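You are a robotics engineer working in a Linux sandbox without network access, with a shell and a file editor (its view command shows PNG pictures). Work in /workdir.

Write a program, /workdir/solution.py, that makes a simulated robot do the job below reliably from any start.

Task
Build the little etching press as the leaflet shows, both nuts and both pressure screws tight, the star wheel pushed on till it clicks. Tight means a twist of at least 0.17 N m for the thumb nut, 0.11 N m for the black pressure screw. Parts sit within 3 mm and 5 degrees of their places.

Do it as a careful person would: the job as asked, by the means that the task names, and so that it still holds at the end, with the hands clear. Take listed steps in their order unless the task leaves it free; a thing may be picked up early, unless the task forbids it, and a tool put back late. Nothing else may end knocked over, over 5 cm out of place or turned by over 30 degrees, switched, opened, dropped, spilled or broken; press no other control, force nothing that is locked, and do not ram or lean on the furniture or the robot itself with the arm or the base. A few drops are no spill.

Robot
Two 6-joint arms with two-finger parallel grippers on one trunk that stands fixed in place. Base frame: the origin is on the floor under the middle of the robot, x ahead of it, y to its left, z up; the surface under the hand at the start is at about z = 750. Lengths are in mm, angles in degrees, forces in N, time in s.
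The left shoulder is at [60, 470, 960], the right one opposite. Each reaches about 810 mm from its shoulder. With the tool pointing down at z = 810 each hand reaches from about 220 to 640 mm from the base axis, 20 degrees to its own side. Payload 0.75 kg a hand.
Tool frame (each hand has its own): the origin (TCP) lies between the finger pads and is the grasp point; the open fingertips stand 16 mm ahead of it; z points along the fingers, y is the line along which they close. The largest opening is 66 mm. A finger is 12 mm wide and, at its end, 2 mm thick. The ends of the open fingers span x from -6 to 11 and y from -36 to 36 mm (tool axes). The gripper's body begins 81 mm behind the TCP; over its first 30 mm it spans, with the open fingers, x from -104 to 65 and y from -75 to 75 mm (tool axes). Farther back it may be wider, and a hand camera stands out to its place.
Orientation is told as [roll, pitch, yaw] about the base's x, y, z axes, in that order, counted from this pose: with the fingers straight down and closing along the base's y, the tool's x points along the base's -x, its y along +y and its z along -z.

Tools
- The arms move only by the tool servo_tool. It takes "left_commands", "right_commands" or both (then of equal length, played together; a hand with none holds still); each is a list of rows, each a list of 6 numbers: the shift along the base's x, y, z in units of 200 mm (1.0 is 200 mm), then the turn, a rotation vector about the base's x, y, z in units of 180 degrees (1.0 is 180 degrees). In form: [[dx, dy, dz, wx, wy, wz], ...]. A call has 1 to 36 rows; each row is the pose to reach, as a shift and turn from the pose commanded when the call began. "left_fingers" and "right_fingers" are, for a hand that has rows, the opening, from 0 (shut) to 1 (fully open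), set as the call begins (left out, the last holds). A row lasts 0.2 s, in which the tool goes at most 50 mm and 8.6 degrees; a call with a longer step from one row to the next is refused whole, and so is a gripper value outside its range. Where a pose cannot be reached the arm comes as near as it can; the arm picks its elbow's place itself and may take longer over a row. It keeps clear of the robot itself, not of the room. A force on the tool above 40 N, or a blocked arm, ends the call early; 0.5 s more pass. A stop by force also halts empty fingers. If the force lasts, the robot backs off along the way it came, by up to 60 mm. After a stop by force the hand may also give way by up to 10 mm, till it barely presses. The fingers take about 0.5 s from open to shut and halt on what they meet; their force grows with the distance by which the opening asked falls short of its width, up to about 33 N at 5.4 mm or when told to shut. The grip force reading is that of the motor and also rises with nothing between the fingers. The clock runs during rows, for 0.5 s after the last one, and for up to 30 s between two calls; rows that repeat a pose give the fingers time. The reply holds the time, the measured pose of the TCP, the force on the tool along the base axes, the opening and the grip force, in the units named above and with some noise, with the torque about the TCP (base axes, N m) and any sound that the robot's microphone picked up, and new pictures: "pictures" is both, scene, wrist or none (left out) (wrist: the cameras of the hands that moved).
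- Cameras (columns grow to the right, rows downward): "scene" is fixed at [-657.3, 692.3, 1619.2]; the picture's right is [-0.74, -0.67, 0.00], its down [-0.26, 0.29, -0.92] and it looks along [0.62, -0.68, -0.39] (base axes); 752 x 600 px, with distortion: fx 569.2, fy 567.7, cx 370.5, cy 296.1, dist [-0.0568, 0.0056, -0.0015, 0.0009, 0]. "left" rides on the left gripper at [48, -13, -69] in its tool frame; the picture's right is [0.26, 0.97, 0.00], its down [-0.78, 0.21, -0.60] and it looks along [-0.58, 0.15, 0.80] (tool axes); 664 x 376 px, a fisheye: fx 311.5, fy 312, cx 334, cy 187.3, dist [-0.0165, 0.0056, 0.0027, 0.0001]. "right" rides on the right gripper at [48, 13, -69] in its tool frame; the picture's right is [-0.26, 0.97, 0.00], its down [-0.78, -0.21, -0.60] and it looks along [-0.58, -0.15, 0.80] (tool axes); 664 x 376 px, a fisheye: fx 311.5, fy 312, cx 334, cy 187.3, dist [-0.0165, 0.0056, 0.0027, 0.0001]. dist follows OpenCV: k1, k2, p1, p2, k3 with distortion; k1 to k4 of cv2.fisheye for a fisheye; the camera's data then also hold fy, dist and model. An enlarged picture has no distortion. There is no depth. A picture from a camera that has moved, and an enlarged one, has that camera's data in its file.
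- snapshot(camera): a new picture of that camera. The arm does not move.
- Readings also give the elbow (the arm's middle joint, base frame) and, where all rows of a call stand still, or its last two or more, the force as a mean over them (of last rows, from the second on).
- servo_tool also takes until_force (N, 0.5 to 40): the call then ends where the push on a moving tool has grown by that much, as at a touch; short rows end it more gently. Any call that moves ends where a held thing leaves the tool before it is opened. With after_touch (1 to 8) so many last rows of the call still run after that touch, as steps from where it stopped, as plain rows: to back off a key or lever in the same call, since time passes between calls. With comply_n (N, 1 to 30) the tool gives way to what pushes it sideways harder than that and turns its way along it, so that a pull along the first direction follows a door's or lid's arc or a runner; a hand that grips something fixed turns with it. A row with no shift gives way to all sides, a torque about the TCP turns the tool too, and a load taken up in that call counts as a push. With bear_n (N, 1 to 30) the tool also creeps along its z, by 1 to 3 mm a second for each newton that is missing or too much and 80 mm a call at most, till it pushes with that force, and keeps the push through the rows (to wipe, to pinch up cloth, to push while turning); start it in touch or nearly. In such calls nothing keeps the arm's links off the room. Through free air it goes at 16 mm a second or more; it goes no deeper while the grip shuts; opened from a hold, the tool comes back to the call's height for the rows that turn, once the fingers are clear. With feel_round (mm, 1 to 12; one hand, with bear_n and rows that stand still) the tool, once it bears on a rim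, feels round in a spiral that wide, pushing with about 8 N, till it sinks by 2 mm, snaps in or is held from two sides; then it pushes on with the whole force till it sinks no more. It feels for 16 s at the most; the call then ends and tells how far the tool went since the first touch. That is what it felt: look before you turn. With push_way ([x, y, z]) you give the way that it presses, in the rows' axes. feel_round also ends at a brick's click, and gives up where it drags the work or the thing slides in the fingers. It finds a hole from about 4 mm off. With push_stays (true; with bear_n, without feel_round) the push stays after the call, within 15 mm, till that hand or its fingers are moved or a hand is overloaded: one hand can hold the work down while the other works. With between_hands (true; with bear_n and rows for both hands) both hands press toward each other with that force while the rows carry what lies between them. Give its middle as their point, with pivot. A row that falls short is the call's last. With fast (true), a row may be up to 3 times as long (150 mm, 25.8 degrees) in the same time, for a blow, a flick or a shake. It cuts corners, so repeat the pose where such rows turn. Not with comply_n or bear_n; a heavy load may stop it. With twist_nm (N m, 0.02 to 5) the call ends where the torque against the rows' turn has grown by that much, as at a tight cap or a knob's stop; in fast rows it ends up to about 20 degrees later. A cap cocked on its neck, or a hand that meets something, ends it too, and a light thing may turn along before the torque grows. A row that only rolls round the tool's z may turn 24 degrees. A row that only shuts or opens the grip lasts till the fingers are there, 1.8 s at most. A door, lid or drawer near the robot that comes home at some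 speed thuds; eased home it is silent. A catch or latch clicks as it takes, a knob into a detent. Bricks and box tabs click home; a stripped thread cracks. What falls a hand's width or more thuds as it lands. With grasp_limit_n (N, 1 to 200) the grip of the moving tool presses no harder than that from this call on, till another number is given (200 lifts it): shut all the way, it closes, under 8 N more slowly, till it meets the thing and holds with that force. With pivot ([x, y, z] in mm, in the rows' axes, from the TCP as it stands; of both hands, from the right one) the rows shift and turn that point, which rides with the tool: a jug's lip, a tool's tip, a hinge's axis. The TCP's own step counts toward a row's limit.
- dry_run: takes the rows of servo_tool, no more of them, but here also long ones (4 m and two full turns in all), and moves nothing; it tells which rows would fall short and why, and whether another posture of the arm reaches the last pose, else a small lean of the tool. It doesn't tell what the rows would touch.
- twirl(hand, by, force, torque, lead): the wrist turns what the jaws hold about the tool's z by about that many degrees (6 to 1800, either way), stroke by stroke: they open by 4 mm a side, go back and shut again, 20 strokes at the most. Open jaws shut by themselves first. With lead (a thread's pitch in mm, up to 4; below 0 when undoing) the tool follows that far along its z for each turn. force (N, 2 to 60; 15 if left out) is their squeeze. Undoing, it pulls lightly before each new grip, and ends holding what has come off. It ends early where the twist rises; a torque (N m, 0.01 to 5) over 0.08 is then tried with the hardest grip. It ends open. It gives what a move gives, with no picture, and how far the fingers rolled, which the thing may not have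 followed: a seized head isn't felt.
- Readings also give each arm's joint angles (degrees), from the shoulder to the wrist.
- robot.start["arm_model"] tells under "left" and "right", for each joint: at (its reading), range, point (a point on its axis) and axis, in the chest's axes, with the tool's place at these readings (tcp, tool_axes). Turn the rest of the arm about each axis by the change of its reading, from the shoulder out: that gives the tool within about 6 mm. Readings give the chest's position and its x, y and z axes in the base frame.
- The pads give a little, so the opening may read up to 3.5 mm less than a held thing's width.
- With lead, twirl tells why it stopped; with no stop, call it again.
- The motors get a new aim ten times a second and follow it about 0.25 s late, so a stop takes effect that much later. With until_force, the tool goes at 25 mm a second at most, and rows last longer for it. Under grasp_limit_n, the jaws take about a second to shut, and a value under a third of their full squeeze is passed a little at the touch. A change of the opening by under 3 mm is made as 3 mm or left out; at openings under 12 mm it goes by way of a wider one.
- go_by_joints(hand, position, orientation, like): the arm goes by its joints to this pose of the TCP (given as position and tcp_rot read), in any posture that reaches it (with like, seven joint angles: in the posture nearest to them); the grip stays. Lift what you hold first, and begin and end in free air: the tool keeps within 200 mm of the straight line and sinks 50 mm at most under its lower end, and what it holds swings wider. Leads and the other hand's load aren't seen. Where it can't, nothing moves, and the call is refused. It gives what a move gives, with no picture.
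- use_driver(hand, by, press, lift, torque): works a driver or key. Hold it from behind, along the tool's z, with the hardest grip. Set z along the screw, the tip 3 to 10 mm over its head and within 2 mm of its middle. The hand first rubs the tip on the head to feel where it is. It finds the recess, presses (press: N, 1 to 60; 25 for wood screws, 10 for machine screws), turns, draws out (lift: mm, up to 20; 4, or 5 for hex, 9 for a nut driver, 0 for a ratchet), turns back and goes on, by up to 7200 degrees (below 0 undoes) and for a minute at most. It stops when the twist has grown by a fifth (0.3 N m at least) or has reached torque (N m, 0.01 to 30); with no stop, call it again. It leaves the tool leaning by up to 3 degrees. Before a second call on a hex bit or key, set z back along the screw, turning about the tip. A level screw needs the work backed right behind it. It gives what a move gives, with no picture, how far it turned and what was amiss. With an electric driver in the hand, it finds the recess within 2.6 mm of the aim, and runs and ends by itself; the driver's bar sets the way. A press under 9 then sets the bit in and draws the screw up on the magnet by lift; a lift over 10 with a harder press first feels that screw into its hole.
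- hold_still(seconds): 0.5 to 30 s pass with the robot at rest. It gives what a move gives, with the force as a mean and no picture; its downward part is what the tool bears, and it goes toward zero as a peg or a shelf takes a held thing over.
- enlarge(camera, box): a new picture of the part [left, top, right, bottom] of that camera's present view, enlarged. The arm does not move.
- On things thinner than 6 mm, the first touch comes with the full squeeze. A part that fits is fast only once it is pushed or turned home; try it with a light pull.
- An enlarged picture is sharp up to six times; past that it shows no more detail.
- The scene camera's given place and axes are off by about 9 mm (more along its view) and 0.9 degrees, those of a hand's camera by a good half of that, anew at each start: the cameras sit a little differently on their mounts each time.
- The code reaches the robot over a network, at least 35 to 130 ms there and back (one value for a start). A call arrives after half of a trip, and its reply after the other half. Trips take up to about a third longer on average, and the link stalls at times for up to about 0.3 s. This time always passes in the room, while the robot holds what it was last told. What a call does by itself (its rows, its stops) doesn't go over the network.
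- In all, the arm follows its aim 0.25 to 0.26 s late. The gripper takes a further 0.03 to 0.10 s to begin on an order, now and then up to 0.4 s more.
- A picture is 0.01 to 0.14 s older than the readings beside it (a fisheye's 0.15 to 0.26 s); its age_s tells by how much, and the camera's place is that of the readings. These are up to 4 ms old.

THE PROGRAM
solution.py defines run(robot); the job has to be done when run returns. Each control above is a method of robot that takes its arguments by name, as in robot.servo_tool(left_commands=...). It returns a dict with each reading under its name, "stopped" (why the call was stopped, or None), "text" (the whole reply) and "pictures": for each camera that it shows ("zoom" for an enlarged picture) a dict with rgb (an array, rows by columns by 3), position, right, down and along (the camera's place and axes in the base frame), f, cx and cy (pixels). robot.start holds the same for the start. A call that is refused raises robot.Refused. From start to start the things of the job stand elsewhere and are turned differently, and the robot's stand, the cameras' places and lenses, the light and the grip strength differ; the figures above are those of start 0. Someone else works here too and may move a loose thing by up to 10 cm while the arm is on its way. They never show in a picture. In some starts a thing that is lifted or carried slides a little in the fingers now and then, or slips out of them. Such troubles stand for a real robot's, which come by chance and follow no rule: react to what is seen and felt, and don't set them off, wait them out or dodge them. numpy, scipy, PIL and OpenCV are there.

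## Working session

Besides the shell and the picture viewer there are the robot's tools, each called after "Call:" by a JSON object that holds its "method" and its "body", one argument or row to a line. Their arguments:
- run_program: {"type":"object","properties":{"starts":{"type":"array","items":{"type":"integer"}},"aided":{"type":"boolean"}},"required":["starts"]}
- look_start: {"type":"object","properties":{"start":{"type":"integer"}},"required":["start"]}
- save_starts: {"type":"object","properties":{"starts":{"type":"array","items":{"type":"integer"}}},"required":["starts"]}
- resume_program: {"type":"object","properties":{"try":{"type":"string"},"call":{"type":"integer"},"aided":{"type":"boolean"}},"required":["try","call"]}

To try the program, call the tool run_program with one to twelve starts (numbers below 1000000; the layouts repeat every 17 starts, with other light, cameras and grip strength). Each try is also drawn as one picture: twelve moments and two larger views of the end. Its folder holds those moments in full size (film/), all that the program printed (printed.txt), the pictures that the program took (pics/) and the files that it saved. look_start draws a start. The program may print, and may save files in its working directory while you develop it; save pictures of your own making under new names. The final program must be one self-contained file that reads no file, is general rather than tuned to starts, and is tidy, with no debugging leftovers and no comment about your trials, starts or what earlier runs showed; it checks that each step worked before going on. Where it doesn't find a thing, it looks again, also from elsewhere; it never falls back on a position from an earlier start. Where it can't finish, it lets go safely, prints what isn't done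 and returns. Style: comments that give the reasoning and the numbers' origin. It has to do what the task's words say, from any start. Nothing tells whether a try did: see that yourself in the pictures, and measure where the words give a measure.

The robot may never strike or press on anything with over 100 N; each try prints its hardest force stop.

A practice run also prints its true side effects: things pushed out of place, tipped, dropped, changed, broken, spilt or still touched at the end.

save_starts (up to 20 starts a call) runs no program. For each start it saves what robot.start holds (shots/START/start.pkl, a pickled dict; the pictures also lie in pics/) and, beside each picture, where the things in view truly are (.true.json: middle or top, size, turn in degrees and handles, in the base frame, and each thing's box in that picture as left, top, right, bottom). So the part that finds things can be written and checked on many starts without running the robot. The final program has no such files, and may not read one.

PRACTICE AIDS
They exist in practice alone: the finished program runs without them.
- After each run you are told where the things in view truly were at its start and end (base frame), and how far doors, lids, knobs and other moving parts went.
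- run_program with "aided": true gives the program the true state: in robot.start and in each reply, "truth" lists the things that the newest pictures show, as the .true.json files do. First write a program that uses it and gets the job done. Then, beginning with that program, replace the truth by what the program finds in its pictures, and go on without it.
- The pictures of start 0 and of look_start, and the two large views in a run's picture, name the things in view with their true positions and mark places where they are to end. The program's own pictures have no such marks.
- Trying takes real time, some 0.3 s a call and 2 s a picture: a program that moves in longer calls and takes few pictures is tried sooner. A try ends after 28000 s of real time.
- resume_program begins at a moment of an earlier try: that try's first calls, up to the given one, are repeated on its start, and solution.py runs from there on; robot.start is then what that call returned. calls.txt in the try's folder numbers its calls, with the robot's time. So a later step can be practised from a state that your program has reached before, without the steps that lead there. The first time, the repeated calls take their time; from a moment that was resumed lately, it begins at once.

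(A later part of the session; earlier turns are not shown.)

Call:
{"method": "run_program", "body": {
  "starts": [2,5,3],
  "aided": true
}}

```text
start 2: the program ran to its end; ended at 1086 s after 731 calls; force stops 0; side effects: none; picture: runs/024_start2/film.png
truly, at the start (base frame, mm): short bearing block middle [323.0, 189.0, 766.0], turned -3.0 degrees; tall bearing block middle [245.0, -200.0, 773.0], turned 62.0 degrees; guide roller middle [380.0, 390.0, 775.0], turned -90.0 degrees; short bearing block middle [294.0, 376.0, 766.0], turned 104.0 degrees; tall bearing block middle [265.0, 14.0, 773.0], turned 177.0 degrees; guide roller middle [380.0, 455.0, 775.0], turned -90.0 degrees; lower roller middle [385.0, 300.0, 782.0], turned -90.0 degrees; long-shafted roller middle [384.0, -100.0, 782.0], turned -90.0 degrees; little press bed middle [510.0, 380.0, 773.0], turned -90.0 degrees; felt pad middle [285.0, 100.0, 772.0], turned -90.0 degrees; crosshead middle [400.0, -195.0, 773.0], turned -90.0 degrees; thumb nut middle [250.0, -266.0, 767.0], turned -4.0 degrees; thumb nut middle [294.0, -56.0, 767.0], turned 1.0 degrees; black pressure screw middle [334.0, -253.0, 774.0], turned 146.0 degrees; black pressure screw middle [503.0, -316.0, 774.0], turned -135.0 degrees; little star wheel middle [583.0, -173.0, 771.0], turned 0.0 degrees
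truly, at the end (base frame, mm): guide roller middle [456.0, 171.0, 799.0], turned 90.0 degrees; tall bearing block middle [494.0, 100.0, 852.0], turned -90.0 degrees; guide roller middle [454.0, 27.0, 799.0], turned 90.0 degrees; lower roller middle [457.0, 99.0, 792.0], turned 90.0 degrees; long-shafted roller middle [445.0, 100.0, 835.0], turned -90.0 degrees; little press bed middle [458.0, 97.0, 811.0], turned -92.0 degrees; felt pad middle [455.0, 101.0, 818.0], turned 91.0 degrees; crosshead middle [455.0, 99.0, 873.0], turned 90.0 degrees; thumb nut middle [250.0, -266.0, 767.0], turned -4.0 degrees; thumb nut middle [294.0, -56.0, 767.0], turned 1.0 degrees; black pressure screw middle [335.0, -252.0, 775.0], turned 62.0 degrees; black pressure screw middle [505.0, -318.0, 775.0], turned -48.0 degrees; little star wheel middle [583.0, -175.0, 771.0], turned 0.0 degrees

start 5: the program ran to its end; ended at 1028 s after 701 calls; force stops 0; side effects: none; picture: runs/024_start5/film.png
truly, at the start (base frame, mm): short bearing block middle [343.0, 143.0, 766.0], turned -9.0 degrees; tall bearing block middle [365.0, -444.0, 759.0], turned 39.0 degrees; guide roller middle [480.0, 290.0, 775.0], turned -90.0 degrees; short bearing block middle [371.0, 341.0, 766.0], turned -78.0 degrees; tall bearing block middle [469.0, -155.0, 773.0], turned 23.0 degrees; guide roller middle [480.0, 355.0, 775.0], turned -90.0 degrees; lower roller middle [485.0, 200.0, 782.0], turned -90.0 degrees; long-shafted roller middle [484.0, -200.0, 782.0], turned -90.0 degrees; little press bed middle [610.0, 280.0, 773.0], turned -90.0 degrees; felt pad middle [385.0, 0.0, 772.0], turned -90.0 degrees; crosshead middle [500.0, -295.0, 773.0], turned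 -90.0 degrees; thumb nut middle [458.0, -397.0, 767.0], turned 167.0 degrees; thumb nut middle [441.0, -110.0, 767.0], turned 156.0 degrees; black pressure screw middle [625.0, -423.0, 774.0], turned -124.0 degrees; black pressure screw middle [575.0, -150.0, 774.0], turned -91.0 degrees; little star wheel middle [632.0, -332.0, 778.0], turned -178.0 degrees
truly, at the end (base frame, mm): short bearing block middle [594.0, -1.0, 782.0], turned 90.0 degrees; tall bearing block middle [594.0, 0.0, 852.0], turned 90.0 degrees; guide roller middle [554.0, -73.0, 799.0], turned -90.0 degrees; short bearing block middle [516.0, 0.0, 782.0], turned -90.0 degrees; tall bearing block middle [516.0, 0.0, 852.0], turned 90.0 degrees; guide roller middle [554.0, 71.0, 799.0], turned -90.0 degrees; lower roller middle [555.0, 0.0, 792.0], turned 90.0 degrees; long-shafted roller middle [546.0, 0.0, 835.0], turned -90.0 degrees; little press bed middle [554.0, 2.0, 811.0], turned -87.0 degrees; felt pad middle [555.0, 1.0, 818.0], turned -88.0 degrees; crosshead middle [556.0, 0.0, 873.0], turned -90.0 degrees; thumb nut middle [458.0, -397.0, 767.0], turned 167.0 degrees; thumb nut middle [441.0, -110.0, 767.0], turned 156.0 degrees; black pressure screw middle [627.0, -424.0, 775.0], turned -34.0 degrees; black pressure screw middle [578.0, -150.0, 775.0], turned -2.0 degrees; little star wheel middle [632.0, -332.0, 778.0], turned -178.0 degrees

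start 3: the program ran to its end; ended at 1079 s after 713 calls; force stops 0; side effects: minipress felt is still touched; picture: runs/024_start3/film.png
truly, at the start (base frame, mm): short bearing block middle [386.0, 51.0, 766.0], turned -38.0 degrees; tall bearing block middle [402.0, -533.0, 763.0], turned -4.0 degrees; guide roller middle [380.0, 190.0, 775.0], turned -90.0 degrees; short bearing block middle [303.0, 241.0, 766.0], turned 135.0 degrees; tall bearing block middle [262.0, -461.0, 773.0], turned -70.0 degrees; guide roller middle [380.0, 255.0, 775.0], turned -90.0 degrees; lower roller middle [385.0, 100.0, 782.0], turned -90.0 degrees; long-shafted roller middle [385.0, -300.0, 782.0], turned -90.0 degrees; little press bed middle [510.0, 180.0, 773.0], turned -90.0 degrees; felt pad middle [285.0, -100.0, 772.0], turned -90.0 degrees; crosshead middle [400.0, -395.0, 773.0], turned -90.0 degrees; thumb nut middle [242.0, -226.0, 767.0], turned 60.0 degrees; thumb nut middle [291.0, -191.0, 767.0], turned -103.0 degrees; black pressure screw middle [414.0, -487.0, 775.0], turned 117.0 degrees; black pressure screw middle [536.0, -251.0, 775.0], turned -16.0 degrees; little star wheel middle [583.0, -411.0, 771.0], turned 7.0 degrees
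truly, at the end (base frame, mm): tall bearing block middle [402.0, -533.0, 763.0], turned -4.0 degrees; guide roller middle [455.0, -28.0, 799.0], turned 90.0 degrees; short bearing block middle [417.0, -100.0, 782.0], turned -90.0 degrees; tall bearing block middle [262.0, -461.0, 773.0], turned -70.0 degrees; guide roller middle [457.0, -172.0, 799.0], turned -90.0 degrees; lower roller middle [457.0, -100.0, 792.0], turned -90.0 degrees; long-shafted roller middle [385.0, -300.0, 782.0], turned -90.0 degrees; little press bed middle [458.0, -95.0, 811.0], turned -88.0 degrees; felt pad middle [372.0, -486.0, 1020.0], turned 50.0 degrees; crosshead middle [400.0, -395.0, 773.0], turned -90.0 degrees; thumb nut middle [242.0, -226.0, 767.0], turned 60.0 degrees; thumb nut middle [291.0, -191.0, 767.0], turned -103.0 degrees; black pressure screw middle [414.0, -487.0, 775.0], turned 117.0 degrees; black pressure screw middle [536.0, -251.0, 775.0], turned -16.0 degrees; little star wheel middle [584.0, -412.0, 771.0], turned 7.0 degrees; blue t-shirt middle [442.0, 691.0, 760.0], its own corners (two of the hem, then the upper outer ends) [[242.0, 842.0, 752.0], [265.0, 530.0, 752.0], [554.0, 479.0, 754.0], [539.0, 864.0, 751.0]], the middle of its top edge [550.0, 692.0, 752.0], 56% lying open
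FAILED the felt is not in place
```

```bash
cd /workdir; ls; ls src dev; wc -l src/*
```

```text
dev
pics
runs
shots
solution.py
src
start0
dev:
__pycache__
build.py
c1.py
c2.py
core.py
devaid.py
dl.py
dv.py
ed.py
err7left.pkl
err7right.pkl
ex.py
f1.py
f2.py
g1.py
g2.py
g3.py
k1.pkl
k1.py
k2.pkl
k2.py
k3.py
kin.py
kin0.py
km.py
lib.py
mos.py
p1.py
p2.py
p3.py
p4.py
pl.pkl
pl1.py
pl2.py
pl3.py
pl4.py
pl5.py
pl6.py
pl7.py
plot.py
q1.py
s1.py
s2.py
s2b.py
s3.py
s4.py
t1.py
t2.py
truth.py
v1.py
x_cal.py
x_fine.py
x_job.py
x_noise.py
x_play.py
x_survey.py

src:
05_dev.py
10_geometry.py
20_pictures.py
30_models.py
40_arm.py
50_site.py
60_search.py
70_plan.py
80_handling.py
90_job.py
   11 src/05_dev.py
  183 src/10_geometry.py
  196 src/20_pictures.py
  207 src/30_models.py
  233 src/40_arm.py
  228 src/50_site.py
  207 src/60_search.py
  124 src/70_plan.py
  195 src/80_handling.py
   61 src/90_job.py
 1645 total
```

```bash
cd /workdir; cat src/10_geometry.py src/40_arm.py
```

```text
import numpy as np
import cv2
from scipy.ndimage import gaussian_filter1d
from scipy.spatial import ConvexHull
from scipy.spatial.transform import Rotation

cv2.setNumThreads(1)

# ---------------------------------------------------------------------------------------------
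# Poses are 4 x 4 matrices, in mm and degrees; most helpers also take stacks of them.
# ---------------------------------------------------------------------------------------------
X, Y, Z = np.eye(3)
SAME = np.eye(4)


def length(v):
    return np.linalg.norm(v, axis=-1)


def unit(v):
    v = np.asarray(v, float)
    return v / np.maximum(length(v), 1e-12)[..., None]


def pose(p=(0, 0, 0), R=np.eye(3)):
    p, R = np.asarray(p, float), np.asarray(R, float)
    T = np.zeros(np.broadcast_shapes(p.shape[:-1], R.shape[:-2]) + (4, 4))
    T[..., :3, :3], T[..., :3, 3], T[..., 3, 3] = R, p, 1
    return T


def turn(axis, degrees):
    K = np.cross(np.eye(3), unit(axis)[..., None, :])
    a = np.radians(degrees)[..., None, None]
    return pose(R=np.eye(3) + np.sin(a) * K + (1 - np.cos(a)) * K @ K)


def inv(T):
    R = np.swapaxes(T[..., :3, :3], -1, -2)
    return pose(-(R @ T[..., :3, 3:])[..., 0], R)


def at(T, P):
    """The points P, given in the axes of T."""
    P = np.asarray(P, float)
    if P.ndim == 1:
        return T[..., :3, :3] @ P + T[..., :3, 3]
    return P @ np.swapaxes(T[..., :3, :3], -1, -2) + T[..., None, :3, 3]


def step(x):
    """The pose of six numbers: a shift and a rotation vector."""
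    x = np.asarray(x, float)
    return pose(x[..., :3]) @ turn(x[..., 3:], length(x[..., 3:]))


def as_step(T):
    w = Rotation.from_matrix(T[..., :3, :3].reshape(-1, 3, 3)).as_rotvec(degrees=True)
    return np.concatenate([T[..., :3, 3], w.reshape(T.shape[:-2] + (3,))], -1)


def angle(a, b):
    return np.degrees(np.arccos(np.clip((unit(a) * unit(b)).sum(-1), -1, 1)))


def grid(xs, ys, zs):
    return [(x, y, z) for x in xs for y in ys for z in zs]


def between(a, b, pitch):
    """Points from a to b, both included, at most pitch apart."""
    a, b = np.asarray(a, float), np.asarray(b, float)
    return np.linspace(a, b, int(length(b - a) / pitch) + 2)


# ---------------------------------------------------------------------------------------------
# Solid models, built of convex pieces.
# ---------------------------------------------------------------------------------------------
def loft(bottom, top):
    """The corners and edges of the solid between two outlines."""
    n = len(bottom)
    edges = [e for i in range(n) for e in ((i, (i + 1) % n), (n + i, n + (i + 1) % n), (i, n + i))]
    return np.vstack([bottom, top]).astype(float), edges


def prism(outline, axis, lo, hi):
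    outline = np.array(outline, float)
    return loft(np.insert(outline, axis, lo, 1), np.insert(outline, axis, hi, 1))


def box(x0, x1, y0, y1, z0, z1):
    return prism([(x0, y0), (x1, y0), (x1, y1), (x0, y1)], 2, z0, z1)


def lathe(profile, T=SAME):
    """The cones of a turned part from its (z, radius) profile."""
    return [(T, *a, *b) for a, b in zip(profile, profile[1:]) if b[0] > a[0]]


def circle(centre, r, n, T=SAME):
    a = np.arange(n) * 2 * np.pi / n
    out = np.c_[np.cos(a), np.sin(a), 0 * a]
    return at(T, centre + r * out), np.cross(Z, out) @ T[:3, :3].T


class Shape:
    """A solid that can tell what it hides and which of its edges an eye sees."""
    SKEW = np.array([.36, .48, .8])     # any direction that no edge has

    def __init__(self, prisms=(), cones=(), balls=(), rings=(), lines=(), pitch=1.0):
        self.cones, self.balls, self.pitch = cones, balls, pitch
        self.bodies = [V for V, _ in prisms]
        self.bodies += [np.vstack([circle(z0 * Z, r0, 16, T)[0], circle(z1 * Z, r1, 16, T)[0]])
                        for T, z0, r0, z1, r1 in cones]
        self.bodies += [np.vstack([circle(c + r * np.sin(a) * Z, r * np.cos(a), 8)[0]
                                   for a in (-1.2, -.45, .45, 1.2)]) for c, r in balls]
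        self.corners = np.vstack(self.bodies)
        self.middle = (self.corners.min(0) + self.corners.max(0)) / 2
        self.radius = length(self.corners - self.middle).max()
        planes = [np.unique(ConvexHull(V).equations.round(6), axis=0) for V in self.bodies]
        self.planes = np.vstack(planes).astype(np.float32)
        self.first = np.cumsum([0] + [len(p) for p in planes[:-1]])

        pieces = [self.line(V[i], V[j]) for V, edges in prisms for i, j in edges]
        if pieces:
            # Where two pieces meet flush, half or all of a small ring round the seam is solid: no edge.
            P, D = map(np.vstack, zip(*pieces))
            u = unit(np.cross(D, self.SKEW))
            solid = sum(self.holds(P + .15 * (np.cos(a) * u + np.sin(a) * np.cross(D, u))).astype(int)
                        for a in np.arange(24) * np.pi / 12 + .05)
            keep = (np.abs(solid - 12) > 1) & (solid < 23)
            pieces = [(P[keep], D[keep])]
        pieces += [self.line(*np.array(ends, float)) for ends in lines]
        rims = {(id(T), z, r): (z * Z, r, T) for T, z0, r0, z1, r1 in cones for z, r in ((z0, r0), (z1, r1))}
        for centre, r, T in list(rims.values()) + [(np.array(c, float), r, SAME) for c, r in rings]:
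            pieces.append(circle(centre, r, max(int(2 * np.pi * r / pitch), 12), T))
        self.P, self.D = map(np.vstack, zip(*pieces))
        self.sketches = {}

    def line(self, a, b):
        n = max(int(round(length(b - a) / self.pitch)), 1)
        return a + np.outer((np.arange(n) + .5) / n, b - a), np.tile(unit(b - a), (n, 1))

    def holds(self, P, grow=0.):
        heights = P.astype(np.float32) @ self.planes[:, :3].T + self.planes[:, 3]
        return (np.maximum.reduceat(heights, self.first, axis=1) < grow).any(1)

    def hides(self, P, eye, grow=-.08):
        """Which lines of sight from the eye to the points P pass through the solid."""
        normals, offsets = self.planes[:, :3], self.planes[:, 3] - np.float32(grow)
        s, e = P.astype(np.float32) @ normals.T + offsets, normals @ eye.astype(np.float32) + offsets
        with np.errstate(divide='ignore', invalid='ignore'):
            t = s / (s - e)
        enter = np.maximum.reduceat(np.where(s > 0, np.where(e > 0, 2, t), 0), self.first, axis=1)
        leave = np.minimum.reduceat(np.where((s <= 0) & (e > 0), t, 1), self.first, axis=1)
        return (enter < leave).any(1)

    def edges(self, eye):
        """Points and directions of the edges and outlines that the eye sees."""
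        pieces = [(self.P, self.D)]
        for T, z0, r0, z1, r1 in self.cones:
            e = at(inv(T), eye)
            c = (r0 + (r1 - r0) / (z1 - z0) * (e[2] - z0)) / max(np.hypot(e[0], e[1]), 1e-6)
            if abs(c) < .98:
                for a in np.arctan2(e[1], e[0]) + np.arccos(c) * np.array([1, -1]):
                    out = np.array([np.cos(a), np.sin(a), 0])
                    pieces.append(self.line(*at(T, [r0 * out + z0 * Z, r1 * out + z1 * Z])))
        for c, r in self.balls:
            w, k = unit(eye - c), r / length(eye - c)
            u = unit(np.cross(w, self.SKEW))
            pieces.append(circle(r * k * Z, r * np.sqrt(1 - k * k), 24, pose(c, np.c_[u, np.cross(w, u), w])))
        P, D = map(np.vstack, zip(*pieces))
        seen = ~self.hides(P, eye)
        return P[seen], D[seen]

    def sketch(self, eye):
        """Some 70 of those edge points, kept for directions about 12 degrees apart: for quick searches."""
        key = tuple(np.round(unit(eye - self.middle) * 5).astype(int))
        if key not in self.sketches:
            P, D = self.edges(self.middle + 250 * unit(np.array(key) + .1))
            pick = np.linspace(0, len(P) - 1, 70).astype(int)
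            self.sketches[key] = P[pick], D[pick]
        return self.sketches[key]


# ---------------------------------------------------------------------------------------------
# One arm. Joint angles q: shoulder azimuth, upper arm from the upright, elbow bend, forearm roll,
# wrist bend, tool roll. Link lengths and ranges follow from robot.start["arm_model"].
# ---------------------------------------------------------------------------------------------
UPPER_ARM, FOREARM, TOOL = 305.94, 300., 199.7
OPEN = 66.
DOWN = turn(Y, 180)                 # the tool at roll, pitch and yaw 0
# Some degrees inside the joints' ranges, and 10 degrees off the stretched elbow and straight wrist.
LOWEST = np.array([-120, -45, 10, -160, 12, -168])
HIGHEST = np.array([120, 79, 152, 160, 120, 168])
# Friction holds each joint this far short of its aim; weight draws it this far per N m.
PLAY = np.array([.22, .68, .48, .14, .28, .36])
SAG = np.array([0, .17, .18, .8, .35, 0])
# How far the arm may differ from what the motors tell: its foot (6), each joint's zero (6) and the
# camera's mount (6). The foot's values also take up the first, rough sight of the frame.
ARM_DOUBT = np.array([40, 40, 20, 1, 1, 8, .01, 1.2, 1.2, 5, 4, 4, 5, 5, 12, .6, .6, .6])


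def links(q):
    """The poses of the six links, counted from the shoulder."""
    T, poses = SAME, []
    for j, (axis, reach) in enumerate(((Z, 0), (Y, 0), (Y, UPPER_ARM), (Z, FOREARM), (Y, 0), (Z, 0))):
        T = T @ pose(reach * Z) @ turn(axis, q[..., j])
        poses.append(T)
    return poses


def forward(q):
    return links(q)[-1] @ pose(TOOL * Z)


def inverse(T):
    """Joint angles with the elbow up; where T is too far, the elbow comes out straight."""
    wrist = T[..., :3, 3] - TOOL * T[..., :3, 2]
    far = length(wrist)
    bend = np.arccos(np.clip((far ** 2 - UPPER_ARM ** 2 - FOREARM ** 2) / (2 * UPPER_ARM * FOREARM), -1, 1))
    lean = np.arccos(wrist[..., 2] / far) - np.arctan2(FOREARM * np.sin(bend), UPPER_ARM + FOREARM * np.cos(bend))
    q = np.degrees([np.arctan2(wrist[..., 1], wrist[..., 0]), lean, bend])
    M = turn(Y, -q[1] - q[2]) @ turn(Z, -q[0]) @ T
    rest = [np.arctan2(M[..., 1, 2], M[..., 0, 2]), np.arccos(np.clip(M[..., 2, 2], -1, 1)),
            np.arctan2(M[..., 2, 1], -M[..., 2, 0])]
    return np.stack([*q, *np.degrees(rest)], -1)


def sag(q):
    """Degrees by which the links' weight draws each joint; the masses (kg) are rough estimates."""
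    L = links(q)
    masses = [(1, .8, .7 * UPPER_ARM), (2, .4, .35 * FOREARM), (3, .4, -.15 * FOREARM), (5, .67, 92)]
    torque = np.zeros(np.shape(q))
    for j, axis in enumerate((2, 1, 1, 2, 1, 2)):
        for link, mass, out in masses:
            if link >= j:
                lever = at(L[link], out * Z) - L[j][..., :3, 3]
                torque[..., j] += (np.cross(lever, -.00981 * mass * Z) * L[j][..., :3, axis]).sum(-1)
    return SAG * torque


def reachable(q, slack=0):
    return ((q > LOWEST - slack) & (q < HIGHEST + slack)).all(-1)


def paced(a, b, pace):
    """Rows from one posture to another, at pace mm or 8 degrees a row, easing in and out."""
    dense = between(a, b, 1.5)
    d = as_step(inv(forward(dense[:-1])) @ forward(dense[1:]))
    time = np.r_[0, np.cumsum(np.maximum(length(d[:, :3]) / pace, length(d[:, 3:]) / 8) + 1e-9)]
    n = int(time[-1] + 2.2)
    speeds = np.minimum(1, np.minimum(np.arange(n) + 1, np.arange(n, 0, -1) - .5) / 2)
    ticks = np.cumsum(speeds) / speeds.sum() * time[-1]
    return np.stack([np.interp(ticks, time, column) for column in dense.T], 1)


class Trouble(Exception):
    """A step did not go as planned."""


class Arm:
    """Turns true tool poses into commands and readings into true poses.

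    The motors' readings are off by several degrees, but in a steady way: a fixed error of the arm's
    foot, of each joint's zero and of the camera's mount. These are solved from sights of the frame."""

    def __init__(self, robot, name):
        self.robot, self.name = robot, name
        start = robot.start
        self.shoulder = pose(np.add(start['arm_model'][name]['point'][1], np.round(start['chest position'])))
        self.read(start)
        self.lens = Picture(start['pictures'][name])
        self.told_mount = inv(self.told) @ self.lens.told
        self.skin = hand_skin(self.told_mount[:3, 3])
        self.told_foot = pose((-500, 0, -760)) @ self.shoulder      # a guess until the frame is found
        self.sights = []
        self.errors, self.doubt = np.zeros(18), np.diag(ARM_DOUBT ** 2)
        self.aim, self.anchored = self.told, False      # the commanded pose, and whether it is sure
        self.bias, self.side = np.zeros(6), np.zeros(6)
        self.opening, self.held, self.cast = OPEN, None, np.ones(3)

    def read(self, reply):
        self.reply = reply
        rot = Rotation.from_euler('xyz', reply[self.name + '_tcp_rot'], degrees=True).as_matrix()
        self.told = pose(reply[self.name + '_position'], rot) @ DOWN
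        self.q = inverse(inv(self.shoulder) @ self.told)
        self.width = reply[self.name + '_grip_width']

    # ----- true poses
    def tool(self, q=None, errors=None):
        e = self.errors if errors is None else errors
        return self.told_foot @ step(e[..., :6]) @ forward((self.q if q is None else q) + e[..., 6:12])

    def mount(self, errors=None):
        return self.told_mount @ step((self.errors if errors is None else errors)[..., 12:])

    def camera(self, q=None, errors=None):
        return self.tool(q, errors) @ self.mount(errors)

    def joints(self, T):
        q = inverse(inv(self.told_foot @ step(self.errors[:6])) @ T)
        return np.where(q[..., 2:3] > 1, q - self.errors[6:12], 0)      # 0 is never reachable

    def camera_slopes(self, q):
        """How the frame's pose in the camera's axes changes with each error, for a stack of postures."""
        nudged = self.camera(q[:, None], self.errors + .01 * np.eye(18))
        return np.swapaxes(as_step(nudged @ inv(self.camera(q))[:, None]), 1, 2) / .01

    def calibrate(self, picture, fit):
        """Takes one more sight of the frame into the estimate of the arm's errors."""
        floor = np.diag(np.square([.1, .1, .1, .03, .03, .03]))        # the readings' rounding
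        self.sights.append((picture.q, inv(fit.T) @ picture.camera, np.linalg.inv(np.linalg.inv(fit.weight) + floor)))
        q, cameras, weights = map(np.array, zip(*self.sights))
        prior = np.diag(ARM_DOUBT ** -2.)
        for round_ in range(8):
            miss, J = as_step(cameras @ inv(self.camera(q))), self.camera_slopes(q)
            odd = np.einsum('ni,nij,nj->n', miss, weights, miss) * (round_ > 2)
            W = weights / (1 + odd / 30)[:, None, None]                # a false sight counts little
            self.doubt = np.linalg.inv(prior + np.einsum('nia,nij,njb->ab', J, W, J))
            self.errors = self.errors + self.doubt @ (np.einsum('nia,nij,nj->a', J, W, miss) - prior @ self.errors)

    # ----- pictures
    def picture(self, data, mask_fingers=True):
        picture = Picture(data)
        picture.q = inverse(inv(self.shoulder) @ picture.told @ inv(self.told_mount))
        picture.camera, picture.cast = self.camera(picture.q), self.cast
        if mask_fingers:
            mask = np.zeros(picture.rgb.shape[:2], np.uint8)
            for piece in finger_pieces(self.width):
                P = at(inv(self.mount()), skin([piece], 8))
                uv = picture.project(P[P[:, 2] > 5])
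                cv2.fillConvexPoly(mask, cv2.convexHull(np.clip(uv, -9000, 9000).astype(np.int32)), 1)
            rim = 2 * int(picture.f[0] / 110) + 1       # about 0.7 mm more at the fingertips
            picture.fingers = cv2.dilate(mask, np.ones((rim, rim))) > 0
        return picture

    def snapshot(self):
        return self.picture(self.robot.snapshot(camera=self.name)['pictures'][self.name])

    def zoom(self, middle, radius, mask_fingers=True):
        """An enlarged picture of the ball round that point."""
        P = at(inv(self.camera()), middle)
        half = np.clip(self.lens.f[0] * radius / length(P), 32, self.lens.size[1] / 2 - 1)
        uv = np.clip(self.lens.project(P), half, self.lens.size - half)
        reply = self.robot.enlarge(camera=self.name, box=[int(v) for v in (*(uv - half), *(uv + half))])
        return self.picture(reply['pictures']['zoom'], mask_fingers)

    def look(self, shape, T):
        """The sharpest picture that holds all of the shape."""
        middle = at(T, shape.middle)
        if shape.radius + 8 > .5 * length(middle - self.camera()[:3, 3]):
            return self.snapshot()
        return self.zoom(middle, shape.radius + 14)

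    # ----- moving
    def anchor(self):
        """Rows count from the commanded pose, which no reply tells; this makes it known. Free air only."""
        T = self.shoulder @ forward(self.q - sag(self.q))
        rot = Rotation.from_matrix((T @ DOWN)[:3, :3]).as_euler('xyz', degrees=True)
        self.read(self.robot.go_by_joints(hand=self.name, position=T[:3, 3].tolist(), orientation=rot.tolist()))
        self.aim, self.anchored = T, True
        self.bias, self.side = np.zeros(6), np.zeros(6)

    def aims(self, path):
        """The commands that take the joints along the path: each leads its joint by the play."""
        here, side, sides = self.q, self.side, []
        for q in path:
            moves = abs(q - here) > .04
            here, side = np.where(moves, q, here), np.where(moves, np.sign(q - here), side)
            sides.append(side)
        return self.shoulder @ forward(path - sag(path) + self.bias + PLAY * np.array(sides)), side

    def rows(self, aims):
        turns = as_step(aims @ inv(self.aim))[:, 3:]
        for before, w in zip(turns, turns[1:]):     # past half a turn, count on instead of jumping back
            w -= 360 * unit(w) * (length(w - before) > 180)
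        return np.c_[(aims[:, :3, 3] - self.aim[:3, 3]) / 200, turns / 180].round(6).tolist()

    def send(self, aims, **options):
        self.read(self.robot.servo_tool(**{self.name + '_commands': self.rows(aims)}, **options))
        self.aim = aims[-1]
        if self.reply['stopped']:
            self.aim, self.anchored = self.shoulder @ forward(self.q - sag(self.q)), False
            self.bias, self.side = np.zeros(6), np.zeros(6)
            raise Trouble(f"the {self.name} arm was stopped: {self.reply['stopped']}")

    def follow(self, path, rest=0, learn=0., **options):
        """Goes along a path of joint angles, one row each, and rests for some rows: the soft joints
        take a second to come to a stand. In free air, the share `learn` of what they then miss is
        added to their aims from there on."""
        aims, self.side = self.aims(np.array([*path] + [path[-1]] * rest))
        rows = []
        for a, b in zip([self.aim, *aims], aims):       # taking up the play can make a row too long
            d = as_step(inv(a) @ b)
            n = int(max(length(d[:3]) / 49, length(d[3:]) / 8.5)) + 1
            rows += [a @ step(d * k / n) for k in range(1, n + 1)]
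        while rows:
            n = np.argmax(np.r_[length(np.array(self.rows(np.array(rows[:36])))[:, 3:]) > .9, True])
            self.send(np.array(rows[:n]), **options)
            rows = rows[n:]
        self.bias = self.bias + learn * np.clip(path[-1] - self.q, -1.5, 1.5)

    def glide(self, T, pace=6., rest=1, learn=0., **options):
        """A slow move in a straight line, at pace mm a row."""
        here = self.tool()
        d = as_step(inv(here) @ T)
        n = int(max(length(d[:3]) / pace, length(d[3:]) / 4)) + 1
        path = self.joints(here @ step(np.outer(np.arange(1, n + 1) / n, d)))
        if not reachable(path, 4).all() or abs(path[0] - self.q).max() > 45:
            raise Trouble(f'the {self.name} arm cannot reach that far')
        self.follow(path, rest, learn, **options)

    def set_fingers(self, opening, **options):
        self.opening = opening
        self.send(self.aim[None], **{self.name + '_fingers': float(np.clip(opening / OPEN, 0, 1))}, **options)
```

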